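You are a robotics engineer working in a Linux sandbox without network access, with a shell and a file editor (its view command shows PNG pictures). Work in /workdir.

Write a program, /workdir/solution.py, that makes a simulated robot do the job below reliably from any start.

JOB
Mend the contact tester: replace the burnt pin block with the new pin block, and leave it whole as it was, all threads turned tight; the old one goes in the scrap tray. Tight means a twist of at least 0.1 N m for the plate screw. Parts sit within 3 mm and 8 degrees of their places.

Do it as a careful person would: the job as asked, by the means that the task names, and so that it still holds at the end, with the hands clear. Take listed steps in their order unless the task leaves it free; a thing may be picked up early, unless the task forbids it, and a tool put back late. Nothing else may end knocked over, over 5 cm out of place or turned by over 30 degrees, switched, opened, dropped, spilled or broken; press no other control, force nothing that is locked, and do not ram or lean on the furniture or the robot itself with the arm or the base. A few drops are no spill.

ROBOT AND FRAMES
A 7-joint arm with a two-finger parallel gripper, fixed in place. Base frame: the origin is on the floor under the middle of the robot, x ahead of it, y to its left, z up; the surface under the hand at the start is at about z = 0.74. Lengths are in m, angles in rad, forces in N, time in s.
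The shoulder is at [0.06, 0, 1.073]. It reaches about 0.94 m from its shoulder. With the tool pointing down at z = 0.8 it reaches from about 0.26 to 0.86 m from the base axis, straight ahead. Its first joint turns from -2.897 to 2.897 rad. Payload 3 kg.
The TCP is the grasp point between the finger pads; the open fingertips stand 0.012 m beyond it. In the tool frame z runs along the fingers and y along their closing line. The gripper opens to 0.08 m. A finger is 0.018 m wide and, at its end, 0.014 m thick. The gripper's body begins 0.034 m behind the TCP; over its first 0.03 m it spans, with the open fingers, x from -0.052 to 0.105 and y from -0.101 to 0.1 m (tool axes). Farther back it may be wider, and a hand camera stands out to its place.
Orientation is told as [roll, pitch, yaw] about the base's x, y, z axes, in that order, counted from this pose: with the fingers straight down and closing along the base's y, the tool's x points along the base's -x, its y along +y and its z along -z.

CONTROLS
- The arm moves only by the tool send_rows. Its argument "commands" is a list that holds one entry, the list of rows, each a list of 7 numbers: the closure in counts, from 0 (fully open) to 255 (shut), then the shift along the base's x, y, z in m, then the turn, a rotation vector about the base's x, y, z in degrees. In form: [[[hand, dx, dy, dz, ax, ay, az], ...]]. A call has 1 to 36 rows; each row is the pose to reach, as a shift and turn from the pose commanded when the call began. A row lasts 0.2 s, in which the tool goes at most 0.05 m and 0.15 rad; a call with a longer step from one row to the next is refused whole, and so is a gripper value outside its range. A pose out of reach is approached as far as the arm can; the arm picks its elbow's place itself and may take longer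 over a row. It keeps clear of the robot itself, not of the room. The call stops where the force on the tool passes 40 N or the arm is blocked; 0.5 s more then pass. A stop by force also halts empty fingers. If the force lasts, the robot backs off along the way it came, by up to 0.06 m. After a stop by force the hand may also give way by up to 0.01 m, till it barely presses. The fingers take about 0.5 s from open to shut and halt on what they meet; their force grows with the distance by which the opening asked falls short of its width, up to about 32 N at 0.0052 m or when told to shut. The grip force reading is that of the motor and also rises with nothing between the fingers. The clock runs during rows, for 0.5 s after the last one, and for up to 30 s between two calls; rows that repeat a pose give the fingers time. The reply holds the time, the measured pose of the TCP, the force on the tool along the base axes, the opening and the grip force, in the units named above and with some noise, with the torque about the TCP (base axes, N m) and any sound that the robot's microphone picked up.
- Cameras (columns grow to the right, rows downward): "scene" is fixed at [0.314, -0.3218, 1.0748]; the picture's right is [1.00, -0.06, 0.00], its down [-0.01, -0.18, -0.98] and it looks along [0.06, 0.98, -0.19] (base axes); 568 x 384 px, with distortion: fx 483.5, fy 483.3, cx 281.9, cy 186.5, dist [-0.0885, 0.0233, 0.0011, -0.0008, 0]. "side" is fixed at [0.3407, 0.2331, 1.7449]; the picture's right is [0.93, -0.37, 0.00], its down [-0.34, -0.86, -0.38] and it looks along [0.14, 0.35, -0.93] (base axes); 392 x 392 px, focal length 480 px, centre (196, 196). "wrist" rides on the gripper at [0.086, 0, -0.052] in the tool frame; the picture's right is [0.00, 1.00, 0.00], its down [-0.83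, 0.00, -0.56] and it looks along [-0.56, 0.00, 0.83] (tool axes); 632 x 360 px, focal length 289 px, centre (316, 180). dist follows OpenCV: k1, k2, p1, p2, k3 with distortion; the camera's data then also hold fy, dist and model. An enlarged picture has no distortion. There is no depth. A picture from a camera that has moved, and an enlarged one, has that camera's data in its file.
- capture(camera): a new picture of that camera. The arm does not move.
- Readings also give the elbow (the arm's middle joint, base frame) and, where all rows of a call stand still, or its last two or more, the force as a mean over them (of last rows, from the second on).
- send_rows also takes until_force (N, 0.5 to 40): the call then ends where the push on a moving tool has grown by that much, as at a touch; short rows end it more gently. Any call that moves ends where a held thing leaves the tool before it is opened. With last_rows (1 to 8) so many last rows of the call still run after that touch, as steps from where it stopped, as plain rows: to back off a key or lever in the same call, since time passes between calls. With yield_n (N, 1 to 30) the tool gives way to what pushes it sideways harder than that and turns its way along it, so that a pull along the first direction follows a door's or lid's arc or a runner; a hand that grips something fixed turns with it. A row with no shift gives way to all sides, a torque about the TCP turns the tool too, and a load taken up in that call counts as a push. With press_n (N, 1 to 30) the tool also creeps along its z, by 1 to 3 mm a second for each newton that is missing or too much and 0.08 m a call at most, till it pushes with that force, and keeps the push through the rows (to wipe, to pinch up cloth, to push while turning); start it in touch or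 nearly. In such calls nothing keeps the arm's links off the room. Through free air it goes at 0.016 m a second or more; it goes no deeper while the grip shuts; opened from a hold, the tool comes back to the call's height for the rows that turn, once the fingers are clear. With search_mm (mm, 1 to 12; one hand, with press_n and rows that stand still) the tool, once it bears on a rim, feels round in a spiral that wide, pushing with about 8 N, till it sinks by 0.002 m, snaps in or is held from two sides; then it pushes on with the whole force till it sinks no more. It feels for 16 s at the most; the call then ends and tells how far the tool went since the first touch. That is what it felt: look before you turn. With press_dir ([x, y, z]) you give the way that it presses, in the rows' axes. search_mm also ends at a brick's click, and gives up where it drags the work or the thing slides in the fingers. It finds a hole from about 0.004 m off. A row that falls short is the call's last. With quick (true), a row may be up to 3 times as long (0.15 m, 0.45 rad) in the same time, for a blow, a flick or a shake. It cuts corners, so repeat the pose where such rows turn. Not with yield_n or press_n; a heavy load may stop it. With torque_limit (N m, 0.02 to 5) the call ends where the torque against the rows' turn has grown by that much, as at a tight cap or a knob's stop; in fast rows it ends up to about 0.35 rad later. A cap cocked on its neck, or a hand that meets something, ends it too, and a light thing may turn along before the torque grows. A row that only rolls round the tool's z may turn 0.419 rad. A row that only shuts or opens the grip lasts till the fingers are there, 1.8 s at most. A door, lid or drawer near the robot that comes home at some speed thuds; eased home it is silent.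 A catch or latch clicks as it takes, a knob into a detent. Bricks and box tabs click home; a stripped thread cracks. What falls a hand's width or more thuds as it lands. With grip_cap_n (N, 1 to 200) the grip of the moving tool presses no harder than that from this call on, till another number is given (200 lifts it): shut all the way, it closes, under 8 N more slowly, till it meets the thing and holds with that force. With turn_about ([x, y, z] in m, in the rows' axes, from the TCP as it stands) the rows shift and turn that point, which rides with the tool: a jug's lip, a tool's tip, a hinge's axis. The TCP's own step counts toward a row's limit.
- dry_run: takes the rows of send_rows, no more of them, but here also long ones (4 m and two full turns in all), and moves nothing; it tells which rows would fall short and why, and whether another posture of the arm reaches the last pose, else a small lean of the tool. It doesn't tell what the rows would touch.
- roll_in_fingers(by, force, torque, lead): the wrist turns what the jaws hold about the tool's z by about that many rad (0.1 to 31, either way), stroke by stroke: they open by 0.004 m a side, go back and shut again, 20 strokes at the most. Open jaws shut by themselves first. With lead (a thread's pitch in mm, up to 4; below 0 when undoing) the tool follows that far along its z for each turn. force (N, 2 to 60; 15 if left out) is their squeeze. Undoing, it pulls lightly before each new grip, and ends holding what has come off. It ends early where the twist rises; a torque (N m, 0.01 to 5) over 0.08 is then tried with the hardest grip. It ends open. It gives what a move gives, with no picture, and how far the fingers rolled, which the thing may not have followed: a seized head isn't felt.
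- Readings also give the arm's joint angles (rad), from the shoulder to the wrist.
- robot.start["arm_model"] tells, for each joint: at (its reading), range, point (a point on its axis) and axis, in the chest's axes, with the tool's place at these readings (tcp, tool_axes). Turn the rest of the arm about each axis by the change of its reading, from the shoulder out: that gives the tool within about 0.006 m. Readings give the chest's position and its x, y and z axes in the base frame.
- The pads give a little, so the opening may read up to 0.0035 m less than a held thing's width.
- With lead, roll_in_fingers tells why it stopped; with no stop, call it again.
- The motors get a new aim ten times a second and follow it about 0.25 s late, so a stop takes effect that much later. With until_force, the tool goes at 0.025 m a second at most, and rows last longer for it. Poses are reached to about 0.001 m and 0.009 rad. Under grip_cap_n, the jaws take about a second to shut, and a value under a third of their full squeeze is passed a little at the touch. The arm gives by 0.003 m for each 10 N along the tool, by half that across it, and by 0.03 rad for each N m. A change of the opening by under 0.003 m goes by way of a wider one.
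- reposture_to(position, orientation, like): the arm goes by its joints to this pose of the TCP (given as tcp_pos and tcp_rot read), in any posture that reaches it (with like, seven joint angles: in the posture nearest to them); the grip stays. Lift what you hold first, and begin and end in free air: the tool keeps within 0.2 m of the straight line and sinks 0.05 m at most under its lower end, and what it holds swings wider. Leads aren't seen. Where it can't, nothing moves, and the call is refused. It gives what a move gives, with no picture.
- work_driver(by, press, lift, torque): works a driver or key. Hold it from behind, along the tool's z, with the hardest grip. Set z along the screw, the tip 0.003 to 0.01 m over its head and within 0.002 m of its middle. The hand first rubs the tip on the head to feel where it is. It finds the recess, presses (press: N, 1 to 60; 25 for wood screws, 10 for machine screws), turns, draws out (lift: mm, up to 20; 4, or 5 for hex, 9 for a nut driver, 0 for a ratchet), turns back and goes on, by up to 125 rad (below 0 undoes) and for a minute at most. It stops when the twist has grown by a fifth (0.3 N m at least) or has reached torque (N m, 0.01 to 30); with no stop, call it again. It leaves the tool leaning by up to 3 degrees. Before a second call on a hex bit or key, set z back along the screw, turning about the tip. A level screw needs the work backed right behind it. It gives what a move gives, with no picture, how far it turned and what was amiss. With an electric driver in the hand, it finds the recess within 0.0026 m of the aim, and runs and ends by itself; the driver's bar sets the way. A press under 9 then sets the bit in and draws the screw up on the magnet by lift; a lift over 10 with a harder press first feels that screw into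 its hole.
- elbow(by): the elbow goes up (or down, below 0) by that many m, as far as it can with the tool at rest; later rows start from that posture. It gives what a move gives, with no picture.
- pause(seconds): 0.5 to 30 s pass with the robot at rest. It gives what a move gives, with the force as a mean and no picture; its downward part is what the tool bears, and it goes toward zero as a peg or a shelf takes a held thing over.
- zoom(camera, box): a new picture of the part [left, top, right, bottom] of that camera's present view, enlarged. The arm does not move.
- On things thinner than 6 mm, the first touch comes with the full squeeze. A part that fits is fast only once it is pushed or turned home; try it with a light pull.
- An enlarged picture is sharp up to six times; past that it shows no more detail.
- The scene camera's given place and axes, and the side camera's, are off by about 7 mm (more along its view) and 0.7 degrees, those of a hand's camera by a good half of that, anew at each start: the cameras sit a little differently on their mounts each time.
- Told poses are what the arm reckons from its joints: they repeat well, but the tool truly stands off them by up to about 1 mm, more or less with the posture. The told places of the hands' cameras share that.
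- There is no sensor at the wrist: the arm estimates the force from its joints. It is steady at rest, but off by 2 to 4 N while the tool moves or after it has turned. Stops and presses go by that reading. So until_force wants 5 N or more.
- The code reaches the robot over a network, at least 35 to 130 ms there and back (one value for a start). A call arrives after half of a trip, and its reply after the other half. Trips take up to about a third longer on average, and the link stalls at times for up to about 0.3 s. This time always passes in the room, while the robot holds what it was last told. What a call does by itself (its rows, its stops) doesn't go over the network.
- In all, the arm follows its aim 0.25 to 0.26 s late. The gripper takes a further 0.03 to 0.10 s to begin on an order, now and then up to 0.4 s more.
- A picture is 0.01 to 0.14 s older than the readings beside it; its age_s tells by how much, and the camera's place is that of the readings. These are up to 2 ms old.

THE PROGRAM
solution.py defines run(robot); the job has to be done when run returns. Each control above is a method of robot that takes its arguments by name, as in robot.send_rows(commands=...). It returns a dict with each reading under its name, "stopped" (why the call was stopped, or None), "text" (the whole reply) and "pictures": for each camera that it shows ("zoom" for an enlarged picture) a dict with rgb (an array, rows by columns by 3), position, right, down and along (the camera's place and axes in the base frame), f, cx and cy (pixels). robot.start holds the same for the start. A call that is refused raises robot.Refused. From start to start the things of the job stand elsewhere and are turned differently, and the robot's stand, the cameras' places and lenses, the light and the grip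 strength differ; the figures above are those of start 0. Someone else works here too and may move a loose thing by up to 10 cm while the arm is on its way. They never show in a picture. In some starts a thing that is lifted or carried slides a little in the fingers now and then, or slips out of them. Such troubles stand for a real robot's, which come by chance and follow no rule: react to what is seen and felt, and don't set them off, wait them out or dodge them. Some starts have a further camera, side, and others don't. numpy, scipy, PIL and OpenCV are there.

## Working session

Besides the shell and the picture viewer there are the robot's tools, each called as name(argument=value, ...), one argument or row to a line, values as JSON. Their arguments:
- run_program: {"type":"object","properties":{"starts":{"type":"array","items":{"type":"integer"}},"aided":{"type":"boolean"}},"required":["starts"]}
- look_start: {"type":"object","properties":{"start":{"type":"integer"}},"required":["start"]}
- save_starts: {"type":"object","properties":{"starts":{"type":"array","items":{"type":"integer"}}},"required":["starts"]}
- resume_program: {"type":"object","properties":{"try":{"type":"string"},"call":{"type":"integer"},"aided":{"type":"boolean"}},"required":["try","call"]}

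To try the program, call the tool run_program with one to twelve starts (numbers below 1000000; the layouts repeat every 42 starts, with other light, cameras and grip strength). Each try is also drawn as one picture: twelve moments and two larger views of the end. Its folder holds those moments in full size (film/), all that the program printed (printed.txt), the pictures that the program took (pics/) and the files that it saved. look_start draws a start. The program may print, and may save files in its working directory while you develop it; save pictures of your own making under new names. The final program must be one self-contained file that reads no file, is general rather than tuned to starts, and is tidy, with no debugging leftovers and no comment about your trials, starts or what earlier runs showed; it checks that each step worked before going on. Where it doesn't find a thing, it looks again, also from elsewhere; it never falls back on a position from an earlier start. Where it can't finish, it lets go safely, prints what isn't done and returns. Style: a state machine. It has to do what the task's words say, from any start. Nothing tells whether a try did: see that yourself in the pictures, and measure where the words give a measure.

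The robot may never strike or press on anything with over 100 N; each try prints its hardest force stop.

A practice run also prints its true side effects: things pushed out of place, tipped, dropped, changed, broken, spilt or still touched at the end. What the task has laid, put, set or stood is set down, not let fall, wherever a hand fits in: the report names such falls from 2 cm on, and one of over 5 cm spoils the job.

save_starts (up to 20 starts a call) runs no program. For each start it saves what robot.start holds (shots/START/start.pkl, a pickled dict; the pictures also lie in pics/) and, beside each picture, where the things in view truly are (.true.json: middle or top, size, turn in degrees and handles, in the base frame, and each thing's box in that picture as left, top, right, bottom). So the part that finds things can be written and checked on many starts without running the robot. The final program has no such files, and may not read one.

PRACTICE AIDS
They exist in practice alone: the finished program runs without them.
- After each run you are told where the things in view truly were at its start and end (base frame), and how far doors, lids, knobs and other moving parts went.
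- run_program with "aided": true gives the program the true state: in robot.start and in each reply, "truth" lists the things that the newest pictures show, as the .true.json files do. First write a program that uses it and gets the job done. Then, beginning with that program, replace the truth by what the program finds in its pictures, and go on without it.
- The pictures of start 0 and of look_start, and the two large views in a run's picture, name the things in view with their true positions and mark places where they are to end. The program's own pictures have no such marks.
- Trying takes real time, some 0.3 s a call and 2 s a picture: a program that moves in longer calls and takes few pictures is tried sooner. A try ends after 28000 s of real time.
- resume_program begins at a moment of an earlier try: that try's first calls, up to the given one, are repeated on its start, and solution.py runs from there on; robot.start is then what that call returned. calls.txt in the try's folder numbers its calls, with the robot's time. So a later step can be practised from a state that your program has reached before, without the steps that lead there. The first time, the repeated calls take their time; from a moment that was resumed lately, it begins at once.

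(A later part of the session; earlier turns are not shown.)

```bash
cd /workdir && cat src/00_head.py src/10_shape.py src/20_hand.py
```

```text
"""Mend the contact tester: swap its burnt pin block for the new one.

The job runs as a state machine (class Job). Things are located by fitting their edges in
the wrist camera's pictures. A pose is a 4 x 4 matrix in the base frame, lengths are in m.
"""
from functools import cached_property, lru_cache
from itertools import product

import cv2
import numpy as np
from scipy.spatial.transform import Rotation

DEG = np.pi / 180
MM = 0.001
TABLE = 0.74
SHOULDER = np.array([0.06, 0.0, 1.073])
WIDEST = 0.08


class Setback(Exception):
    """A step did not have the result it should have."""


# ---------------------------------------------------------------- poses

def shift(x=0.0, y=0.0, z=0.0):
    pose = np.eye(4)
    pose[:3, 3] = x, y, z
    return pose


def turn(x=0.0, y=0.0, z=0.0):
    pose = np.eye(4)
    pose[:3, :3] = cv2.Rodrigues(np.array([x, y, z], float))[0]
    return pose


def flat(x, y, z, yaw):
    return shift(x, y, z) @ turn(z=yaw)


def nudge(six):
    return shift(*six[:3]) @ turn(*six[3:6])


def inv(pose):
    back = np.eye(4)
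    back[:3, :3] = pose[:3, :3].T
    back[:3, 3] = -pose[:3, :3].T @ pose[:3, 3]
    return back


def apply(pose, points):
    return np.asarray(points, float) @ pose[:3, :3].T + pose[:3, 3]


def place_of(pose):
    return pose[:3, 3].copy()


def moved_to(pose, place):
    return shift(*(place - place_of(pose))) @ pose


def raised(pose, height):
    return shift(z=height) @ pose


def spun(pose, yaw):
    return moved_to(turn(z=yaw) @ pose, place_of(pose))


def rotvec(pose):
    return Rotation.from_matrix(pose[:3, :3]).as_rotvec()


def yaw_of(pose):
    """The turn about the vertical that remains once the pose's lean is taken out."""
    return np.arctan2(pose[1, 0] - pose[0, 1], pose[0, 0] + pose[1, 1])


def tilt_of(pose):
    return np.arccos(np.clip(pose[2, 2], -1, 1))


def bearing_of(place):
    return np.arctan2(place[1] - SHOULDER[1], place[0] - SHOULDER[0])


def wrap(angle, period=2 * np.pi):
    return (angle + period / 2) % period - period / 2


def norm(vectors):
    return np.linalg.norm(vectors, axis=-1)


def unit(vectors):
    return vectors / (norm(vectors)[..., None] + 1e-12)


def spread(span, step):
    """Evenly spaced values from -span to span, with zero among them."""
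    count = int(np.ceil(span / step - 1e-9))
    return np.linspace(-span, span, 2 * count + 1) if count else np.zeros(1)


def grid(span_x, span_y, step):
    return np.array(list(product(spread(span_x, step), spread(span_y, step), [0.0])))


# ---------------------------------------------------------------- shapes

class Shape:
    """A rigid thing, given in mm.

    boxes: (x0, x1, y0, y1, z0, z1), then the radii of the level and the upright edges, if any;
    rods: upright (x, y, radius, z0, z1);
    rings: rims of holes (x, y, radius, z, +1 if seen from above or -1 if from below);
    lines: level edges (x0, y0, x1, y1, z, +1 or -1 likewise), with a wall's face to their right;
    bulk: boxes (x0, x1, y0, y1, z0, z1) that take up room but show no edges.
    """

    def __init__(self, boxes=(), rods=(), rings=(), lines=(), bulk=(), step=2.5):
        self.boxes = np.array([(*box, 0, 0)[:8] for box in boxes], float).reshape(-1, 8) * MM
        self.rods = np.array(rods, float).reshape(-1, 5) * MM
        self.solids = np.vstack([self.boxes[:, :6], np.array(bulk, float).reshape(-1, 6) * MM])
        self.step = step * MM
        self.hulls = np.array([*self.solids, *[(x - r, x + r, y - r, y + r, z0, z1)
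                                               for x, y, r, z0, z1 in self.rods]])
        self.low, self.high = self.hulls[:, 0::2].min(0), self.hulls[:, 1::2].max(0)
        self.middle, self.radius = (self.low + self.high) / 2, norm(self.high - self.low) / 2
        self.corners = np.array(list(product(*zip(self.low, self.high))))
        rings = np.array(rings, float).reshape(-1, 5) * [MM, MM, MM, MM, 1]
        lines = np.array(lines, float).reshape(-1, 6) * [MM, MM, MM, MM, MM, 1]
        self._rims = np.array([*self._box_rims(), *self._round_rims(rings),
                               *self._line_rims(lines)]).reshape(-1, 13)
        self._flanks = np.array([(x, y, z, side * radius) for x, y, radius, z0, z1 in self.rods
                                 for z in self._along(z0, z1) for side in (1, -1)]).reshape(-1, 4)

    # A rim sample is its place, its direction, the normals of its two faces and its radius.

    def _along(self, start, end):
        count = max(2, int(np.linalg.norm(end - start) / self.step))
        return np.linspace(start, end, count + 2)[1:-1]

    def _box_rims(self):
        axes = np.eye(3)
        for box, a in product(self.boxes, range(3)):
            radius, corner = box[6:] if a < 2 else box[:5:-1]
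            ends = box[:6].reshape(3, 2) + np.outer(np.where(axes[a], corner, radius), [1, -1])
            b, c = (a + 1) % 3, (a + 2) % 3
            for along, i, j in product(self._along(*ends[a]), (0, 1), (0, 1)):
                point = axes[a] * along + axes[b] * ends[b, i] + axes[c] * ends[c, j]
                yield [*point, *axes[a], *axes[b] * (2 * i - 1), *axes[c] * (2 * j - 1), radius]

    def _round_rims(self, rings):
        circles = [(*ring, 0) for ring in rings]
        for x, y, radius, z0, z1 in self.rods:
            circles += [(x, y, radius, z0, -1, 1), (x, y, radius, z1, 1, 1)]
        for x, y, radius, z, facing, outer in circles:
            count = max(16, int(2 * np.pi * radius / self.step))
            for angle in np.arange(count) * 2 * np.pi / count:
                c, s = np.cos(angle), np.sin(angle)
                yield [x + radius * c, y + radius * s, z, -s, c, 0,
                       0, 0, facing, c * outer, s * outer, 0, 0]

    def _line_rims(self, lines):
        for x0, y0, x1, y1, z, facing in lines:
            c, s = unit(np.array([x1 - x0, y1 - y0]))
            for point in self._along(np.array([x0, y0, z]), np.array([x1, y1, z])):
                yield [*point, c, s, 0, 0, 0, facing, s, -c, 0, 0]

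    def edges(self, eye):
        """The points and directions of the edges that face the eye."""
        point, tangent, one, two, radius = np.split(self._rims, [3, 6, 9, 12], axis=1)
        sight = unit(eye - point)
        sees_one, sees_two = (sight * one).sum(1) > 0.02, (sight * two).sum(1) > 0.02
        inner = sees_one & sees_two
        outward = unit(np.cross(tangent, sight))
        outward *= np.sign((outward * (one + two)).sum(1))[:, None]
        outward[inner] = unit(one + two)[inner]
        sharp = (sees_one | sees_two) & ~(inner & (radius[:, 0] > 1.5 * MM))
        toward = (eye - self._flanks[:, :3]) * [1, 1, 0]
        size = self._flanks[:, 3:]
        near = np.clip(np.abs(size) / (norm(toward)[:, None] + 1e-9), 0, 1)
        across = np.cross([0, 0, 1.0], unit(toward)) * np.sqrt(1 - near ** 2)
        flank = self._flanks[:, :3] + size * across + np.abs(size) * near * unit(toward)
        flank = flank[near[:, 0] < 1]
        return (np.vstack([(point + radius * outward)[sharp], flank]),
                np.vstack([tangent[sharp], np.tile([0, 0, 1.0], (len(flank), 1))]))

    def hides(self, eye, points, grow):
        """Which of the points lie behind this shape, seen from the eye."""
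        ray = eye - points
        ray = np.where(np.abs(ray) < 1e-9, 1e-9, ray)

        def crosses(low, high):
            one, two = (low - points) / ray, (high - points) / ray
            enter, leave = np.minimum(one, two).max(1), np.maximum(one, two).min(1)
            return (enter < leave) & (leave > 0) & (enter < 1)

        hidden = np.zeros(len(points), bool)
        if not crosses(self.low - grow, self.high + grow).any():
            return hidden
        for box in self.boxes:
            margin = grow - 0.45 * box[7]
            hidden |= crosses(box[0:6:2] - margin, box[1:6:2] + margin)
        for x, y, radius, z0, z1 in self.rods:
            offset = points[:, :2] - [x, y]
            a, b = (ray[:, :2] ** 2).sum(1), (ray[:, :2] * offset).sum(1)
            square = b * b - a * ((offset ** 2).sum(1) - (radius + grow) ** 2)
            root = np.sqrt(np.maximum(square, 0))
            ends = (np.array([[z0 - grow], [z1 + grow]]) - points[:, 2]) / ray[:, 2]
            enter = np.maximum((-b - root) / a, ends.min(0))
            leave = np.minimum((-b + root) / a, ends.max(0))
            hidden |= (square > 0) & (enter < leave) & (leave > 0) & (enter < 1)
        return hidden

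    def distance(self, points):
        """How far each point is from the shape; zero or less inside it."""
        nearest = np.full(len(points), np.inf)
        for box in self.solids:
            outside = np.maximum(box[0::2] - points, points - box[1::2])
            nearest = np.minimum(nearest, norm(np.maximum(outside, 0)) + np.minimum(outside.max(1), 0))
        for x, y, radius, z0, z1 in self.rods:
            outside = np.column_stack([norm(points[:, :2] - [x, y]) - radius,
                                       np.maximum(z0 - points[:, 2], points[:, 2] - z1)])
            nearest = np.minimum(nearest, norm(np.maximum(outside, 0)) + np.minimum(outside.max(1), 0))
        return nearest

    @lru_cache(maxsize=None)
    def skin(self, spacing):
        """Points spread over the shape's surface."""
        def ticks(low, high):
            return np.linspace(low, high, int(np.ceil((high - low) / spacing)) + 1)

        points = []
        for box in self.solids:
            grid = np.array(list(product(*[ticks(*ends) for ends in box.reshape(3, 2)])))
            points += list(grid[((grid == box[0::2]) | (grid == box[1::2])).any(1)])
        for x, y, radius, z0, z1 in self.rods:
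            points += [(x + radius * np.cos(arc / radius), y + radius * np.sin(arc / radius), z)
                       for arc, z in product(ticks(0, 2 * np.pi * radius), ticks(z0, z1))]
        return np.array(points)


# ---------------------------------------------------------------- the hand and its reach

DOWN = np.diag([-1.0, 1.0, -1.0, 1.0])
CAMERA_PITCH = 34.22 * DEG
CAMERA_PLACE = np.array([0.0864, 0.0, -0.0517])
PALM = Shape(bulk=[(-29, 29, -102, 102, -105, -35), (-52, -29, -40, 40, -85, -42),
                   (76, 112, -14, 14, -84, -45), (29, 90, -6, 6, -100, -68)])
WRIST = Shape(rods=[(0, 0, 75, -140, -105), (0, 0, 55, -280, -140)])


@lru_cache(maxsize=None)
def fingers(opening_mm, room=0):
    inner = opening_mm / 2
    return Shape([(-half - room, half + room, *sorted([side * inner, side * (inner + thick + room)]), z0, z1)
                  for half, thick, z0, z1 in [(9, 14, -6, 12), (10, 21, -18, -6), (11, 27, -35, -18)]
                  for side in (1, -1)], step=50)


def hand_spheres(opening):
    """The hand as points in the tool frame, each with the room that it needs round it."""
    parts = [(fingers(round(opening / MM), 2.5).skin(5 * MM), 0.0),
             (PALM.skin(10 * MM), 5 * MM), (WRIST.skin(20 * MM), 12 * MM)]
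    return (np.vstack([points for points, _ in parts]),
            np.concatenate([np.full(len(points), room) for points, room in parts]))


def hand_pose(place, yaw, tilt=0.0):
    """Fingers down, camera behind as seen along the yaw; a tilt points the fingers ahead."""
    return flat(*place, yaw) @ turn(y=-tilt) @ DOWN


def camera_pose(place, yaw, pitch):
    """The hand pose that puts the camera at a place, looking ahead by pitch from straight down."""
    return hand_pose(place, yaw, pitch - CAMERA_PITCH) @ shift(*-CAMERA_PLACE)


def hand_yaw(pose):
    """The hand's yaw, counted the way round that the last joint can turn."""
    middle = bearing_of(place_of(pose)) + 45 * DEG
    return middle + wrap(yaw_of(pose @ DOWN) - middle)


def in_reach(pose, spare=0.0):
    shoulder = apply(inv(pose), SHOULDER) + [0, 0, 0.207]
    stretch = np.hypot(norm(shoulder[:2]) - 0.088, shoulder[2])
    twist = hand_yaw(pose) - bearing_of(place_of(pose))
    return 0.24 < stretch < 0.7175 - spare and -100 * DEG < twist < 190 * DEG


def between(start, end, fractions):
    """Poses on the straight way from one hand pose to another."""
    def split(pose):
        yaw = hand_yaw(pose)
        return np.array([*place_of(pose), yaw, *rotvec(turn(z=-yaw) @ pose @ DOWN)])

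    first, last = split(start), split(end)
    return [flat(*mix[:4]) @ turn(*mix[4:]) @ DOWN for mix in first + np.outer(fractions, last - first)]


def steps_between(start, end, stride, swing):
    middle = between(start, end, [0.5])[0]
    angle = norm(rotvec(inv(start) @ middle)) + norm(rotvec(inv(middle) @ end))
    return max(1, int(np.ceil(max(norm(place_of(end) - place_of(start)) / stride, angle / swing))))


class Arm:
    """Moves the arm and keeps its latest readings."""

    ROW_TIME = 0.2
    MOST_ROWS = 36

    def __init__(self, robot):
        self.robot = robot
        self.read(robot.start)
        self.gap = self.opening

    def read(self, reply):
        self.pose = shift(*reply["tcp_pos"]) @ turn(*Rotation.from_euler(
            "xyz", reply["tcp_rot"]).as_rotvec()) @ DOWN
        self.force = np.array(reply["ft_force"], float)
        self.twist = reply["wrist_torque"][2]
        self.opening = reply["opening"]
        self.stopped = reply.get("stopped")
        return reply

    def send(self, poses, **options):
        """Runs through the poses, one to a row. Tells whether it got to the last one."""
        closure = round(255 * (1 - np.clip(self.gap / WIDEST, 0, 1)))
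        for first in range(0, len(poses), self.MOST_ROWS):
            rows = [[closure, *(place_of(pose) - place_of(self.pose)).tolist(),
                     *(rotvec(pose @ inv(self.pose)) / DEG).tolist()]
                    for pose in poses[first:first + self.MOST_ROWS]]
            self.read(self.robot.send_rows(commands=[rows], **options))
            if self.stopped:
                return False
        return True

    def follow(self, waypoints, speed):
        """Goes from waypoint to waypoint, starting and ending each leg gently."""
        poses = [self.pose]
        for end in waypoints:
            count = steps_between(poses[-1], end, speed * self.ROW_TIME, 0.12)
            pace = np.cumsum([0.5] + [1] * (count - 1) + [0.5])
            poses += between(poses[-1], end, pace / pace[-1])
        return self.send(poses[1:])

    def feel(self, end, speed, force):
        """Goes slowly to a pose, or as far as a touch."""
        count = steps_between(self.pose, end, speed * self.ROW_TIME, 0.1)
        return self.send(between(self.pose, end, np.arange(1, count + 1) / count), until_force=force)

    def grip(self, gap):
        self.gap = gap
        self.send([self.pose] * 2)

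    def press(self, force, rows, **options):
        return self.send([self.pose] * rows, press_n=force, press_dir=[0, 0, -1], **options)
```

```bash
cd /workdir && cat src/30_view.py
```

```text
# ---------------------------------------------------------------- pictures

# Each colour is a range of log(red / green) and of log(green / blue), counted from the table's.
COLOURS = {
    "blue": (-3.0, -0.35, -3.0, -0.5),
    "red": (0.42, 4.0, -0.7, 0.5),
    "green": (-4.0, -0.4, 0.0, 3.0),
    "gold": (0.04, 0.42, 0.3, 4.0),
    "brown": (0.1, 0.42, 0.08, 0.8),
}
DIRECTIONS = 12


def chroma(rgb):
    return -np.diff(np.log(rgb + 6), axis=-1)


class View:
    """One picture of the wrist camera, with the poses at which it was taken."""

    def __init__(self, picture, mount, tint, tool, opening):
        self.rgb = cv2.GaussianBlur(np.asarray(picture["rgb"], np.float32), (0, 0), 0.8)
        self.size = np.array(self.rgb.shape[1::-1])
        self.focal = picture["f"]
        self.centre = np.array([picture["cx"], picture["cy"]]) - 0.5
        axes = np.column_stack([picture[name] for name in ("right", "down", "along")])
        self.told = shift(*picture["position"]) @ turn(*rotvec(axes))
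        self.pose = self.told @ mount
        self.tint = tint
        self.tool = tool
        self.fingers = fingers(round(opening / MM))

    def project(self, points):
        local = apply(inv(self.pose), points)
        return self.centre + self.focal * local[..., :2] / np.maximum(local[..., 2:], 1e-3)

    def cast(self, pixels, height):
        """Where the pixels' lines of sight pass a height."""
        slope = (np.asarray(pixels, float) - self.centre) / self.focal
        ray = slope @ self.pose[:3, :2].T + self.pose[:3, 2]
        return place_of(self.pose) + ray * (height - self.pose[2, 3]) / np.minimum(ray[..., 2:], -0.01)

    def shows(self, pixels, border=3):
        return ((pixels >= border) & (pixels <= self.size - 1 - border)).all(-1)

    def index(self, pixels):
        whole = np.clip(np.rint(pixels), 0, self.size - 1).astype(int)
        return whole[..., 1], whole[..., 0]

    def coloured(self, colour):
        tone = chroma(self.rgb) - self.tint
        return ((tone > COLOURS[colour][0::2]) & (tone < COLOURS[colour][1::2])).all(-1)

    def covered(self, bodies, grow):
        """The pixels that the bodies, each a shape and its pose, take up."""
        mask = np.zeros(self.rgb.shape[:2], np.uint8)
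        for shape, pose in bodies:
            for box in shape.hulls:
                corners = list(product(*(box.reshape(3, 2) + [-grow, grow])))
                pixels = np.clip(self.project(apply(pose, corners)), -1e4, 1e4)
                cv2.fillConvexPoly(mask, cv2.convexHull(np.rint(pixels).astype(np.int32)), 1)
        return mask > 0

    @cached_property
    def gradient(self):
        """The strength and the direction of the change of colour at each pixel."""
        gx, gy = (cv2.Sobel(self.rgb, -1, *order, scale=1 / 8) for order in ((1, 0), (0, 1)))
        xx, xy, yy = (cv2.GaussianBlur((a * b).sum(-1), (0, 0), 0.7)
                      for a, b in ((gx, gx), (gx, gy), (gy, gy)))
        return np.sqrt(np.hypot(xx - yy, 2 * xy)), np.arctan2(2 * xy, xx - yy) / 2

    @cached_property
    def grain(self):
        return max(0.5, float(np.percentile(self.gradient[0], 40)))

    @cached_property
    def crispness(self):
        """How far the gradient stands out from that round it; the edges of shadows hardly do."""
        return self.gradient[0] - cv2.GaussianBlur(self.gradient[0], (0, 0), 2)

    @cached_property
    def edges(self):
        strength, angle = self.gradient
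        gx, gy = ((strength * part(angle) * 20 / self.grain).astype(np.int16) for part in (np.cos, np.sin))
        return (cv2.Canny(gx, gy, 45, 75, L2gradient=True) > 0) & (self.crispness > 0.6 * self.grain)

    @cached_property
    def edge_distance(self):
        """For each of several directions, how far each pixel is from an edge that runs that way."""
        maps = []
        for angle in np.arange(DIRECTIONS) * np.pi / DIRECTIONS:
            alike = self.edges & (np.abs(wrap(self.gradient[1] - angle, np.pi)) < 18 * DEG)
            maps.append(cv2.distanceTransform((~alike).astype(np.uint8), cv2.DIST_L2, 3))
        return np.array(maps)

    def outline(self, shape, pose, screens):
        """The edge points of a shape that this picture shows: places, pixels and normals."""
        eye = place_of(self.pose)
        points, tangents = shape.edges(apply(inv(pose), eye))
        points, tangents = apply(pose, points), tangents @ pose[:3, :3].T
        seen = np.flatnonzero(self.shows(self.project(points)))
        for screen, at, grow in [(shape, pose, -0.1 * MM), (self.fingers, self.tool, 0.3 * MM),
                                 *[(*body, -0.3 * MM) for body in screens]]:
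            back = inv(at)
            seen = seen[~screen.hides(apply(back, eye), apply(back, points[seen]), grow)]
        pixels = self.project(points[seen])
        along = unit(self.project(points[seen] + tangents[seen] * 1e-4) - pixels)
        return points[seen], pixels, along[:, ::-1] * [-1, 1]

    def edge_offsets(self, pixels, normals, reach):
        """How far along each normal the likeliest edge lies, and whether there is one."""
        if not len(pixels):
            return np.zeros(0), np.zeros(0, bool)
        steps = np.arange(-reach - 1, reach + 1.1, 0.5)
        across = pixels[:, None] + normals[:, None] * steps[:, None]
        sideways = normals[:, None, ::-1] * [1, -1]
        profile = sum(cv2.remap(self.rgb, (across + side * sideways).astype(np.float32), None,
                                cv2.INTER_CUBIC, borderMode=cv2.BORDER_REPLICATE)
                      for side in (-2.4, -1.2, 0, 1.2, 2.4)) / 5
        slope = norm(profile[:, 2:] - profile[:, :-2])
        before, peak, after, steps = slope[:, :-2], slope[:, 1:-1], slope[:, 2:], steps[2:-2]
        merit = np.sqrt(peak) * np.exp(-1.5 * (steps / reach) ** 2)
        merit *= (peak > before) & (peak >= after) & (peak > 1.8 * self.grain)
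        best = np.arange(len(pixels)), merit.argmax(1)
        bend = np.minimum((before - 2 * peak + after)[best], -1e-6)
        return steps[best[1]] + 0.25 * (before - after)[best] / bend, merit[best] > 0

    def support(self, shape, pose, screens):
        """The share of a shape's edges that the picture bears out."""
        _, pixels, normals = self.outline(shape, pose, screens)
        offsets, found = self.edge_offsets(pixels, normals, 3)
        at = self.index(pixels + normals * offsets[:, None])
        askew = np.abs(wrap(self.gradient[1][at] - np.arctan2(normals[:, 1], normals[:, 0]), np.pi))
        found &= (np.abs(offsets) < 1.3) & (askew < 25 * DEG) & (self.crispness[at] > 0.3 * self.grain)
        facing = len(shape.edges(apply(inv(pose), place_of(self.pose)))[0])
        return found.sum() / max(0.9 * len(pixels) + 0.1 * facing, facing / 3)

    def search(self, shape, poses, offsets, step, screens):
        """Tries each pose at each offset. Gives each at its best offset, the best first."""
        ranked = []
        for pose in poses:
            points, _, normals = self.outline(shape, pose, screens)
            if len(points) < 8:
                continue
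            some = slice(None, None, len(points) // 150 * 2 + 1)
            direction = np.rint(np.arctan2(normals[some, 1], normals[some, 0]) * DIRECTIONS / np.pi)
            pixels = self.project(points[some] + offsets[:, None])
            distance = self.edge_distance[(direction.astype(int) % DIRECTIONS, *self.index(pixels))]
            leeway = 2 + step * self.focal / norm(points.mean(0) - place_of(self.pose))
            score = (np.clip(1 - distance / leeway, 0, 1) * self.shows(pixels)).mean(1)
            ranked.append((score.max(), shift(*offsets[score.argmax()]) @ pose))
        return [pose for _, pose in sorted(ranked, key=lambda entry: -entry[0])]


def blobs(mask, least):
    """The connected patches of a mask as lists of pixels, the largest first."""
    _, labels, stats, _ = cv2.connectedComponentsWithStats(mask.astype(np.uint8))
    areas = stats[:, cv2.CC_STAT_AREA]
    return [np.argwhere(labels == label)[:, ::-1] for label in np.argsort(-areas)
            if label and areas[label] >= least]


def slack(x=0.0, y=0.0, z=0.0, roll=0.0, pitch=0.0, yaw=0.0):
    """How far a fit may well move a pose, in mm and degrees."""
    return np.array([x * MM, y * MM, z * MM, roll * DEG, pitch * DEG, yaw * DEG])


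def fit(views, shape, pose, freedom, screens=(), pivot=None, reaches=(6, 4, 3, 2), mount=slack()):
    """Moves a pose till the shape's edges lie on those in the pictures.

    It moves along and about the pivot's axes. With slack for the mount, the views move too.
    """
    pivot = shift(*place_of(pose)) if pivot is None else pivot
    local, cameras = inv(pivot) @ pose, [view.pose for view in views]
    scale, change = np.concatenate([freedom, mount]), np.zeros(12)
    frame = pivot
    for reach in reaches:
        slopes, misses = [], []
        for view in views:
            points, pixels, normals = view.outline(shape, frame @ local, screens)
            offsets, found = view.edge_offsets(pixels, normals, reach)
            seen = apply(inv(view.pose), points)
            pull = np.column_stack([normals, -(normals * seen[:, :2]).sum(1) / seen[:, 2]])
            pull *= view.focal / seen[:, 2:]
            push = pull @ (inv(frame) @ view.pose)[:3, :3].T
            slopes.append(np.hstack([push, np.cross(apply(inv(frame), points), push),
                                     -pull, -np.cross(seen, pull)])[found] * scale)
            misses.append(offsets[found])
        slopes, misses, step = np.vstack(slopes), np.concatenate(misses), np.zeros(12)
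        for width in np.geomspace(reach, reach / 3, 8):
            weight = (1 + ((misses - slopes @ step) / width) ** 2) ** -2 * (2 / reach) ** 2
            step = np.linalg.solve(slopes.T @ (slopes * weight[:, None]) + np.eye(12),
                                   slopes.T @ (weight * misses) - change)
        change += step
        frame = pivot @ nudge(change[:6] * freedom)
        for view, camera in zip(views, cameras):
            view.pose = camera @ nudge(change[6:] * mount)
    return frame @ local
```

```bash
cd /workdir && cat src/40_things.py src/50_scene.py
```

```text
# ---------------------------------------------------------------- the things, in mm

POST_X, POCKET_X = 72, 23.5
POCKET_Z, KEEPER_Z, SPACER_Z, NEST_Z, POST_TOP, SCREW_Z = 40, 56, 64, 78, 82, 88
SCREW_HEAD, SCREW_TRAVEL = 4, 6
TRAY_FLOOR, RACK_FLOOR, RACK_TOP = 4, 6, 70
BAR_Z, BAR_IN, BAR_OUT = 102.5, 21, 31


def both_sides(x0, x1, y0, y1, z0, z1):
    return [(x0, x1, y0, y1, z0, z1), (x0, x1, -y1, -y0, z0, z1)]


def nest_boxes(z):
    return [(-86, 86, -29, 29, z, z + 10), (-59.2, -55.1, -16.1, 16.1, z + 10, z + 19),
            *both_sides(16.1, 38.3, 24.6, 28.7, z + 10, z + 19),
            *both_sides(-50.1, -27.8, 24.6, 28.7, z + 10, z + 19),
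            *both_sides(53.3, 59.4, 13, 24.1, z + 10, z + 25)]


def walls(half_x, half_y, thick, z0, z1, x=0):
    return [(x - half_x, x - half_x + thick, -half_y, half_y, z0, z1),
            (x + half_x - thick, x + half_x, -half_y, half_y, z0, z1),
            (x - half_x, x + half_x, -half_y, thick - half_y, z0, z1),
            (x - half_x, x + half_x, half_y - thick, half_y, z0, z1)]


def rim(half_x, half_y, corner, z, facing):
    sides = [(corner - half_x, -half_y, half_x - corner, -half_y),
             (half_x, corner - half_y, half_x, half_y - corner)]
    return [(*np.multiply(side, sign), z, facing) for side in sides for sign in (1, -1)]


CASE = (-100, 100, -55, 55, 0, POCKET_Z, 2, 2)
WHOLE_TESTER = Shape([CASE, (-86, 86, -20, 20, KEEPER_Z, SPACER_Z), *nest_boxes(NEST_Z)],
                     rings=[(POCKET_X, 0, 7, SCREW_Z, 1)], step=3)
BASE = Shape([CASE], rods=[(x, 0, *size) for x in (POST_X, -POST_X)
                           for size in [(9, POCKET_Z, KEEPER_Z), (6, KEEPER_Z, POST_TOP - 0.5)]],
             bulk=[*walls(16.5, 22.5, 3.9, POCKET_Z, POCKET_Z + 6, POCKET_X), (-118, 118, -10, 10, 0, 7)])
NEST = Shape(nest_boxes(0), rings=[(POCKET_X, 0, 7, 10, 1)],
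             bulk=[(x - 5, x + 5, -5, 5, 10, 20) for x in (POST_X, -POST_X)])
KEEPER = Shape([(-86, 86, -20, 20, 0, 8)],
               rings=[(x, 0, radius, z, facing) for z, facing in [(8, 1), (0, -1)]
                      for x, radius in [(POST_X, 6.5), (-POST_X, 6.5), (POCKET_X, 7)]])
SPACER = Shape(rods=[(0, 0, 10, 0, 14)], rings=[(0, 0, 7.2, 14, 1), (0, 0, 7.2, 0, -1)], step=1.5)
BLOCK = Shape([(-12, 12, -18, 18, 0, 16, 1, 1)], bulk=[(-3, 3, -4.5, 4.5, 16, 36)], step=1.5)
SCREW = Shape(rods=[(0, 0, 5.5, 0, SCREW_HEAD)], step=1)
TRAY = Shape(lines=[*rim(45, 37.5, 12, 24, 1), *rim(44, 36.5, 12, 1, -1)],
             bulk=[*walls(45, 37.5, 4, 0, 25), (-45, 45, -37, 37, 0, TRAY_FLOOR)])
STAND = Shape([(-36, 36, -18, 18, 0, 8, 1, 1)], rods=[(x, 0, 4.85, 8, 18) for x in (18, -18)])
RACK = Shape([(-52.5, 137.5, -35, 35, 0, RACK_TOP)], rings=[(0, 0, 5.3, RACK_TOP, 1)],
             bulk=[(69, 103, -17, 17, RACK_TOP, 198)], step=4)
LEAFLET = Shape([(-210, 210, 0, 297, -2, 0)], step=6,
                lines=[(-200, 130, 200, 130, 0, 1), *[(x, 8, x, 250, 0, 1) for x in (-101, 0, 101)]])
DRIVER = Shape([(-21, 21, -21, 21, 112, 220, 4, 7)], rods=[(0, 0, 14.5, 94, 112), (0, 0, 3.25, 8, 88)],
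               bulk=[(-1, 1, -1, 1, 0, 8)])


def grasps(width, yaws, tip_height, tilts, alongs=(0,), cost=0.0):
    """Ways to hold a thing from above, each as (cost, hand pose in the thing's frame, width).

    The fingertips end tip_height over the thing's foot, a distance along from its middle.
    """
    for yaw, tilt, along in product(np.multiply(yaws, DEG), np.multiply(tilts, DEG), alongs):
        height = tip_height + 12 * np.cos(tilt) + 9 * abs(np.sin(tilt))
        place = np.array([along * abs(np.cos(yaw)), along * abs(np.sin(yaw)), height]) * MM
        yield cost + 3 * abs(tilt) + 0.1 * abs(along), hand_pose(place, yaw, tilt), width * MM


TILTS = (0, 15, -15, 30, -30, 45, -45)
NEST_GRASPS = [*grasps(58, (0, 180), 1.5, TILTS[:3], (-6,))]
KEEPER_GRASPS = [*grasps(40, (0, 180), 1.2, TILTS[:3], (-4,))]
SPACER_GRASPS = [*grasps(20, range(0, 360, 45), 1.5, TILTS)]
BLOCK_GRASPS = [grasp for tip_height, cost in [(2, 0.0), (7, 0.1)] for grasp in
                [*grasps(24, (90, 270), tip_height, TILTS, (0, 6, -6, 11, -11), cost),
                 *grasps(36, (0, 180), tip_height, TILTS, (0, 6, -6), cost + 0.3)]]
DRIVER_GRASPS = [(0.03 * tilt, hand_pose((0, 0, 199 * MM), yaw * DEG, tilt * DEG), 42 * MM)
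                 for yaw in range(0, 360, 90) for tilt in range(0, 44, 4)]


class Thing:
    """Something on the table; its pose is None while it is not known."""

    def __init__(self, name, shape, colour=None, period=360, holds=(), rests=(np.eye(4),), core=None):
        self.name, self.shape, self.colour = name, shape, colour
        self.period = period * DEG
        self.grasps = holds
        self.rests = rests
        self.core = shape.middle if core is None else np.array(core) * MM
        self.pose = None
        self.home = None

    def middle(self):
        return apply(self.pose, self.shape.middle)


# ---------------------------------------------------------------- the scene

SURE, LIKELY = 0.7, 0.45


class Scene:
    """Where the things are, as the pictures tell it."""

    def __init__(self):
        self.base = Thing("tester", BASE)
        self.nest = Thing("nest plate", NEST, "blue", holds=NEST_GRASPS)
        self.keeper = Thing("keeper plate", KEEPER, holds=KEEPER_GRASPS)
        self.spacers = [Thing(f"{side} spacer", SPACER, "gold", 1, SPACER_GRASPS) for side in ("right", "left")]
        self.burnt = Thing("burnt pin block", BLOCK, "brown", 180, BLOCK_GRASPS, core=(0, 0, 10))
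        self.fresh = Thing("new pin block", BLOCK, None, 180, BLOCK_GRASPS, core=(0, 0, 10))
        self.tray = Thing("scrap tray", TRAY, "red", 180)
        self.driver = Thing("electric driver", DRIVER, "red", 90, DRIVER_GRASPS,
                            rests=[shift(z=RACK_FLOOR * MM)], core=(0, 0, 166))
        self.rack = Thing("driver rack", RACK)
        self.stand = Thing("screw stand", STAND, period=180)
        self.leaflet = Thing("leaflet", LEAFLET, rests=[shift(z=5 * MM) @ turn(x=60.5 * DEG)], core=(0, 30, 0))
        self.things = [self.base, self.nest, self.keeper, *self.spacers, self.burnt, self.fresh,
                       self.tray, self.driver, self.rack, self.stand, self.leaflet]

    def set_tester(self, pose):
        self.base.pose = pose
        for part, x, z in [(self.nest, 0, NEST_Z), (self.keeper, 0, KEEPER_Z), (self.burnt, POCKET_X, POCKET_Z),
                           (self.spacers[0], POST_X, SPACER_Z), (self.spacers[1], -POST_X, SPACER_Z)]:
            part.pose = part.home = pose @ shift(x * MM, 0, z * MM)
        self.fresh.home = self.burnt.home

    @property
    def bench(self):
        """A frame at the tester's foot, with x leading away from the robot."""
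        outward = bearing_of(place_of(self.base.pose))
        return flat(*place_of(self.base.pose), outward + wrap(yaw_of(self.base.pose) + 90 * DEG - outward, np.pi))

    def bodies(self, *but):
        return [(thing.shape, thing.pose) for thing in self.things if thing.pose is not None and thing not in but]

    def room(self, points, *but):
        """How far each point is from the nearest thing, up to 0.05 m."""
        room = np.full(len(points), 0.05)
        for shape, pose in self.bodies(*but):
            local = apply(inv(pose), points)
            near = np.flatnonzero(((local > shape.low - 0.05) & (local < shape.high + 0.05)).all(1))
            room[near] = np.minimum(room[near], shape.distance(local[near]))
        return room

    def clutter(self, view, *but):
        """The pixels near edges that no known thing accounts for."""
        known = view.covered([*self.bodies(*but), (view.fingers, view.tool)], 4 * MM)
        stray = view.edges & (view.gradient[0] > 2.5 + 3 * view.grain) & ~known
        rows, columns = np.nonzero(stray)
        places = apply(inv(self.bench), view.cast(np.column_stack([columns, rows]), TABLE))
        stray[rows, columns] = (np.abs(places[:, :2]) < [0.36, 0.5]).all(1)
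        return cv2.dilate(stray.astype(np.uint8), np.ones((7, 7), np.uint8)) > 0

    def best_fit(self, view, thing, poses, offsets, step, freedom, pivot=None):
        """The support and the pose of the best fit among some poses and offsets."""
        screens, fits = self.bodies(thing), [(0.0, None)]
        for pose in view.search(thing.shape, poses, offsets, step, screens)[:4]:
            reach = 3 + step * view.focal / norm(apply(pose, thing.core) - place_of(view.pose))
            pose = fit([view], thing.shape, pose, freedom, screens, pivot, np.geomspace(reach, 2, 4))
            fits.append((view.support(thing.shape, pose, screens), pose))
        return max(fits, key=lambda entry: entry[0])

    def find(self, view, thing, freedom=slack(5, 5, 0.5, 0, 0, 6)):
        """Looks for a thing all over a picture. Gives the best fit's support and pose."""
        if thing.colour:
            mask = view.coloured(thing.colour) & ~view.covered(self.lookalikes(thing), 3 * MM)
            mask = cv2.morphologyEx(mask.astype(np.uint8), cv2.MORPH_CLOSE, np.ones((7, 7), np.uint8))
        else:
            mask = self.clutter(view, thing)
        fits = [(0.0, None)]
        for patch, rest in product(blobs(mask, 40)[:5], thing.rests):
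            core = apply(rest, thing.core)
            radius = norm((apply(rest, thing.shape.corners) - core)[:, :2]).max()
            places = view.cast(patch, TABLE + core[2])
            middle, half = (places.max(0) + places.min(0)) / 2, np.ptp(places, axis=0)[:2] / 2
            if not 0.3 * radius < norm(half) < 0.1 + 2 * radius:
                continue
            step = np.clip(radius / 12, 2 * MM, 10 * MM)
            poses = [flat(*middle, yaw) @ shift(*-core) @ rest for yaw in np.arange(0, thing.period, 7.5 * DEG)]
            offsets = grid(*(0.5 * radius + np.maximum(half - 0.7 * radius, 0)), step)
            fits.append(self.best_fit(view, thing, poses, offsets, step, freedom))
        return max(fits, key=lambda entry: entry[0])

    def lookalikes(self, thing):
        """The known things that may show the same colour as this one."""
        return [(other.shape, other.pose) for other in self.things if other is not thing and other.pose is not None
                and (other.colour == thing.colour or other in (self.leaflet, self.rack) and thing.colour != "red")]

    def refind(self, view, thing, freedom=slack(3, 3, 0.5, 0, 0, 4)):
        """Looks for a thing near its last known pose."""
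        turns = spread(9 * DEG, 3 * DEG) if thing.period > DEG else [0.0]
        freedom = freedom * [1, 1, 1, 1, 1, thing.period > DEG]
        return self.best_fit(view, thing, [spun(thing.pose, yaw) for yaw in turns],
                             grid(9 * MM, 9 * MM, 1.5 * MM), 1.5 * MM, freedom)
```

```bash
cd /workdir && cat dev/lib.py dev/t1.py dev/t4.py dev/t5.py dev/collect1.py mont.py summ.py; cat solution.py | tail -60; ls runs; ls shots | head -50
```

```text
import pickle,glob,time,sys,os
def _src(upto): return ''.join(open(f).read() for f in sorted(glob.glob('/workdir/src/*.py')) if int(os.path.basename(f)[:2])<=upto)
open('/tmp/cat.py','w').write(_src(99)); exec(compile(_src(99),'/tmp/cat.py','exec'))
np.set_printoptions(precision=2,suppress=True,linewidth=200)
def sets():
    for f in sorted(glob.glob('/workdir/runs/01[45]_*/all.pkl')): yield f.split('/')[-2][9:],pickle.load(open(f,'rb'))
def mkview(d,mount=np.eye(4),tint=np.array([.05,.2])): return View(d['picture'],mount,tint,d['tool'],d['opening'])
def six(p): return np.r_[p[:3,3]/MM,rotvec(p)/DEG]
def paint(v,bodies,screens=(),label='',sc=1,mask=None):
    im=v.rgb[...,::-1].clip(0,255).astype(np.uint8).copy()
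    if mask is not None: im[mask]=im[mask]//2+np.array([0,127,0],np.uint8)
    im=cv2.resize(im,None,fx=sc,fy=sc,interpolation=cv2.INTER_CUBIC)
    for sh,po in bodies:
        if po is None: continue
        for a in (v.outline(sh,po,[s for s in screens if s[1] is not po])[1]+.5)*sc-.5: cv2.circle(im,tuple(np.round(a*8).astype(int)),6,(255,0,255),-1,cv2.LINE_AA,3)
    cv2.putText(im,label,(3,12),0,.4,(0,255,255));return im
def sheet(ims,n=3,out='a'):
    ims=list(ims)
    while len(ims)%n: ims.append(ims[0]*0)
    cv2.imwrite(f'/workdir/pics/{out}.png',np.vstack([np.hstack(ims[i:i+n]) for i in range(0,len(ims),n)]))
MO=np.eye(4);MO[:3]=np.c_[(0,1,0),(-.8269,0,-.5624),(-.5624,0,.8269),CAMERA_PLACE]
def old(run,name,mount=np.eye(4),opening=.08):
    d=pickle.load(open(glob.glob(f'/workdir/runs/{run}*/{name}.pkl')[0],'rb'))
    v=View(d,mount,np.array([.07,.2]),np.eye(4),opening); v.tool=v.told@inv(MO); v.T=flat(*d['c'][:2],TABLE,-45*DEG); v.name=name; v.truth=d['truth']; return v
def oldcal(run):
    vs=[old(run,f'cal{i}') for i in range(5)]+[old(run,'over0')]+([old(run,'t0')] if run=='004' else [])
    T=fit(vs,WHOLE_TESTER,vs[0].T,slack(5,5,.3,0,0,2),mount=slack(5,5,5,.6,.6,.6),reaches=(24,16,10,6,3,2,2))
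    return inv(vs[0].told)@vs[0].pose,T
def misfit(vs,sh,P,scr=()):
    o=[]
    for v in vs:
        _,px,n=v.outline(sh,P,scr);a,f=v.edge_offsets(px,n,4);o.append(np.where(f,a,3))
    o=np.concatenate(o);return np.mean(o**2/(1+o**2))
from lib import *
def grid(span,step): return np.array([(x,y,0) for x,y in product(spread(span,step),repeat=2)])
res={};ims=[]
for name,d in sets():
    t=time.time()
    for k in [k for k in ('s45','s0') if k in d]:
        if k not in d: continue
        v=mkview(d[k]);best=(0,None)
        for b in blobs(v.coloured('blue'),150):
            P=v.cast(b,.828)[:,:2].astype(np.float32); c,(w,h),a=cv2.minAreaRect(P*1000)
            if w<h: w,h,a=h,w,a+90
            if not(130<w<220 and 40<h<100): continue
            poses=[flat(c[0]*MM,c[1]*MM,TABLE,(a+f+e)*DEG) for f in(0,180) for e in(-3,0,3)]
            c=[fit([v],WHOLE_TESTER,p,slack(10,10,8,0,0,5)) for p in v.search(WHOLE_TESTER,poses,grid(.016,.004),.004,())[:4]]
            s=[v.support(WHOLE_TESTER,p,()) for p in c]
            print(name,k,round(w),round(h),np.array(s),[round(yaw_of(p)/DEG) for p in c])
            best=max([best]+list(zip(s,c)),key=lambda e:e[0])
    T=best[1]
    vs=[mkview(d[k]) for k in [k,'front','back']]
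    M=slack(5,5,5,.6,.6,.6);F=slack(20,20,3,0,0,5)
    T=fit(vs,WHOLE_TESTER,T,F,mount=M,reaches=(8,6,4,3,2)); mount=inv(vs[0].told)@vs[0].pose
    print('  ',six(mount),six(inv(d['T'])@T))
    for k in [k for k in d if k.startswith('cal')]:
        v=mkview(d[k],mount);vs.append(v)
        T=fit(vs,WHOLE_TESTER,T,F,mount=M,reaches=(24,16,10,6,3)); mount=inv(v.told)@v.pose
    T=fit(vs,WHOLE_TESTER,T,F,mount=M,reaches=(3,2,2)); mount=inv(v.told)@v.pose
    print('  ',six(mount),six(inv(d['T'])@T),np.array([v.support(WHOLE_TESTER,T,()) for v in vs]),round(time.time()-t,1))
    res[name]=(mount,T); ims.append(paint(vs[3+len(ims)%4],[(WHOLE_TESTER,T)],label=name))
pickle.dump(res,open('/workdir/dev/cal.pkl','wb'));sheet(ims[:6])
from lib import *
cal=pickle.load(open('cal.pkl','rb'));ims=[]
for name,d in sets():
    mount,T=cal[name]; v=mkview(d['front'],mount)
    S=Scene(); t=time.time()
    s,p=S.find(mkview(d['s0' if 's0' in d else 's45']),Thing('t',WHOLE_TESTER,'blue',core=(0,0,88)),slack(10,10,8,0,0,6))
    o='%s tester %.2f %s'%(name,s,six(inv(T)@p)[[0,1,5]].round())
    S.set_tester(T)
    pts=apply(T,[(x,y,0) for x in np.linspace(-.3,.3,20) for y in np.linspace(-.3,-.1,10)]); tint=chroma(np.median(v.rgb[v.index(v.project(pts))],0))
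    vs=[mkview(d[k],mount,tint) for k in('back','front')]
    tr={t['name']:t for k in d if k!='T' for t in d[k]['truth'] if 'centre' in t}
    for th,tn in((S.driver,'electric cross screwdriver'),(S.rack,None),(S.tray,'scrap tray'),(S.leaflet,'leaflet'),(S.stand,'screw stand'),(S.fresh,'new pin block')):
        if th is S.rack: r=[S.best_fit(vs[0],th,[flat(*S.driver.pose[:2,3],TABLE,y*DEG) for y in range(0,360,4)],grid(.008,.008,.004),.004,slack(5,5,.5,0,0,4))]
        else: r=[S.find(v,th) for v in (vs if th in(S.tray,S.fresh) else vs[:1])]
        s,th.pose=max(r,key=lambda e:e[0])
        o+=' |%s %s'%(th.name[-4:],np.array([a for a,b in r]))
        if tn and th.pose is not None: o+=str(((th.middle()-tr[tn]['centre'])[:2]/MM).round())+str(round(wrap(yaw_of(th.pose)-tr[tn]['yaw']*DEG,th.period)/DEG))
    print(o,round(time.time()-t,1))
    ims.append(paint(vs[0],S.bodies(),S.bodies(),name,mask=S.clutter(vs[0])))
sheet(ims[:6])
from lib import *
mount,T=oldcal('004');m2,T2=oldcal('012')
G=[[[old('004',k,mount) for k in 'd0 d1 d2 d3 d4 d5 d2w d3w d4w d5w'.split()],T@shift(.2025,.07,.006),[(RACK,T@shift(.2025,.07,0))]],
   [[old('012','d0',m2)],T2@shift(.2025,.07,.006),[(RACK,T2@shift(.2025,.07,0))]]]
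def mk(p): return Shape([(-p[0],p[0],-p[1],p[1],p[2],p[3],p[4],p[5])],rods=[(0,0,p[6],94,112),(0,0,3.25,60,84)])
for r in (4,6,7,8,10):
  p=np.array([20.6,20.6,112,220,4,r,14.4])
  for it in range(4):
    for g in G: g[1]=fit(g[0],mk(p),g[1],slack(3,3,.2,2,2,3),g[2],reaches=(6,3,2))
    for i in (0,1,2,3,4):
        c=[p+np.eye(len(p))[i]*e*.6**it for e in(-1,-.4,0,.4,1)];m=[misfit(G[0][0],mk(q),*G[0][1:]) for q in c];p=c[np.argmin(m)]
  print(p,round(min(m),3),six(inv(T)@G[0][1]),six(inv(T2)@G[1][1]))
import pickle, time
def run(robot):
    t0=time.time()
    arm=Arm(robot); out={}
    def shot(name,box=None):
        r=robot.zoom(camera='wrist',box=box) if box else robot.capture(camera='wrist')
        p=r['pictures']['zoom' if box else 'wrist']
        out[name]=dict(picture=p,tool=arm.pose,opening=arm.opening,truth=r.get('truth')); return r
    def go(p):
        ok=arm.follow([p],.2); e=inv(p)@arm.pose
        if not ok or norm(e[:3,3])>.001 or norm(rotvec(e))>.01: print('off',arm.stopped,np.round(e[:3,3]/MM,1),np.round(rotvec(e)/DEG,1))
    for b in (45*DEG,0):
        go(camera_pose((.06+.45*np.cos(b),.45*np.sin(b),1.18),b,28*DEG)); r=shot('s%d'%round(b/DEG))
        t=[t for t in r['truth'] if t['name']=='nest plate']
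        if t and abs(t[0]['yaw']+90-b/DEG)<5: break
    T=flat(*t[0]['centre'][:2],0,t[0]['yaw']*DEG); y=yaw_of(T)+90*DEG; out['T']=T
    go(camera_pose(apply(T,(0,-.2,1.17)),y,10*DEG)); shot('front')
    arm.gap=.002
    go(camera_pose(apply(T,(0,-.14,1.17)),y,30*DEG)); shot('back')
    arm.gap=.08
    c=apply(T,(0,0,.822))
    for i,(dy,d,tilt) in enumerate([(0,.19,25),(-50,.18,0),(0,.16,0),(90,.18,-25),(125,.19,0)]):
        p=hand_pose(c,y+dy*DEG,tilt*DEG)
        look=CAMERA_PITCH-3*DEG
        p=p@shift(*-(CAMERA_PLACE+d*np.array([-np.sin(look),0,np.cos(look)])))
        if not in_reach(p): print(i,np.round(apply(inv(T),place_of(p))/MM),in_reach(p)); continue
        go(p); shot('cal%d'%i,[92,40,540,295])
    pickle.dump(out,open('all.pkl','wb')); print('real',time.time()-t0,list(r))
import sys,cv2,numpy as np
# mont.py out ncols scale files...
out,n,sc=sys.argv[1],int(sys.argv[2]),float(sys.argv[3])
ims=[cv2.imread(f) for f in sys.argv[4:]]
ims=[cv2.resize(i,None,fx=sc,fy=sc,interpolation=cv2.INTER_AREA if sc<1 else cv2.INTER_CUBIC) for i in ims]
h=max(i.shape[0] for i in ims);w=max(i.shape[1] for i in ims)
G=np.zeros((h*((len(ims)+n-1)//n),w*n,3),np.uint8)
for k,(i,f) in enumerate(zip(ims,sys.argv[4:])):
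    cv2.putText(i,f.split('/')[-1][:-4],(3,12),0,.4,(0,255,255),1)
    G[k//n*h:k//n*h+i.shape[0],k%n*w:k%n*w+i.shape[1]]=i
cv2.imwrite('/workdir/pics/'+out+'.png',G)
import pickle,json,glob,numpy as np,os
for s in range(42):
    if not os.path.exists(f'shots/{s}'): continue
    d=pickle.load(open(f'shots/{s}/start.pkl','rb'))
    T={}
    for f in glob.glob(f'shots/{s}/pics/*.true.json'):
        for t in json.load(open(f))['things']:
            T[t['name']]=t
    o=f"{s} tcp{np.round(d['tcp_pos'],2)} r{d['tcp_rot'][2]:.2f} {''.join(k[:2] for k in d['pictures'])} "
    for n in ['nest plate','burnt pin block','new pin block','scrap tray']:
        t=T.get(n)
        if t: o+=f"|{n[:5]} {t.get('centre',t.get('top'))} {t['yaw']} "
    o+=str([T[n]['size'] for n in ['nest plate','keeper plate'] if n in T])
    o+=str([k for k in T if k not in ['nest plate','burnt pin block','new pin block','scrap tray','keeper plate','brass spacer']])
    print(o)
        closure = round(255 * (1 - np.clip(self.gap / WIDEST, 0, 1)))
        for first in range(0, len(poses), self.MOST_ROWS):
            rows = [[closure, *(place_of(pose) - place_of(self.pose)).tolist(),
                     *(rotvec(pose @ inv(self.pose)) / DEG).tolist()]
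                    for pose in poses[first:first + self.MOST_ROWS]]
            self.read(self.robot.send_rows(commands=[rows], **options))
            if self.stopped:
                return False
        return True

    def follow(self, waypoints, speed):
        """Goes from waypoint to waypoint, starting and ending each leg gently."""
        poses = [self.pose]
        for end in waypoints:
            count = steps_between(poses[-1], end, speed * self.ROW_TIME, 0.12)
            pace = np.cumsum([0.5] + [1] * (count - 1) + [0.5])
            poses += between(poses[-1], end, pace / pace[-1])
        return self.send(poses[1:])

    def feel(self, end, speed, force):
        """Goes slowly to a pose, or as far as a touch."""
        count = steps_between(self.pose, end, speed * self.ROW_TIME, 0.1)
        return self.send(between(self.pose, end, np.arange(1, count + 1) / count), until_force=force)

    def grip(self, gap):
        self.gap = gap
        self.send([self.pose] * 2)

    def press(self, force, rows, **options):
        return self.send([self.pose] * rows, press_n=force, press_dir=[0, 0, -1], **options)


import pickle, time
def run(robot):
    t0=time.time()
    arm=Arm(robot); out={}
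    def shot(name,box=None):
        r=robot.zoom(camera='wrist',box=box) if box else robot.capture(camera='wrist')
        p=r['pictures']['zoom' if box else 'wrist']
        out[name]=dict(picture=p,tool=arm.pose,opening=arm.opening,truth=r.get('truth')); return r
    def go(p):
        ok=arm.follow([p],.2); e=inv(p)@arm.pose
        if not ok or norm(e[:3,3])>.001 or norm(rotvec(e))>.01: print('off',arm.stopped,np.round(e[:3,3]/MM,1),np.round(rotvec(e)/DEG,1))
    for b in (45*DEG,0):
        go(camera_pose((.06+.45*np.cos(b),.45*np.sin(b),1.18),b,28*DEG)); r=shot('s%d'%round(b/DEG))
        t=[t for t in r['truth'] if t['name']=='nest plate']
        if t and abs(t[0]['yaw']+90-b/DEG)<5: break
    T=flat(*t[0]['centre'][:2],0,t[0]['yaw']*DEG); y=yaw_of(T)+90*DEG; out['T']=T
    go(camera_pose(apply(T,(0,-.2,1.17)),y,10*DEG)); shot('front')
    arm.gap=.002
    go(camera_pose(apply(T,(0,-.14,1.17)),y,30*DEG)); shot('back')
    arm.gap=.08
    c=apply(T,(0,0,.822))
    for i,(dy,d,tilt) in enumerate([(0,.19,25),(-50,.18,0),(0,.16,0),(90,.18,-25),(125,.19,0)]):
        p=hand_pose(c,y+dy*DEG,tilt*DEG)
        look=CAMERA_PITCH-3*DEG
        p=p@shift(*-(CAMERA_PLACE+d*np.array([-np.sin(look),0,np.cos(look)])))
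        if not in_reach(p): print(i,np.round(apply(inv(T),place_of(p))/MM),in_reach(p)); continue
        go(p); shot('cal%d'%i,[92,40,540,295])
    pickle.dump(out,open('all.pkl','wb')); print('real',time.time()-t0,list(r))
003_start37
004_start37
005_start37
006_start37
007_start37
008_start37
009_start37
010_start37
011_start37
012_start4
013_start0
013_start10
013_start18
013_start19
013_start25
013_start28
013_start3
013_start34
013_start38
013_start39
013_start5
013_start7
014_start38
015_start0
015_start10
015_start18
015_start25
015_start34
015_start39
015_start5
015_start7
0
1
10
11
12
13
14
15
16
17
18
19
2
20
21
22
23
24
25
26
27
28
29
3
30
31
32
33
34
35
36
37
38
39
4
5
6
7
8
9
```

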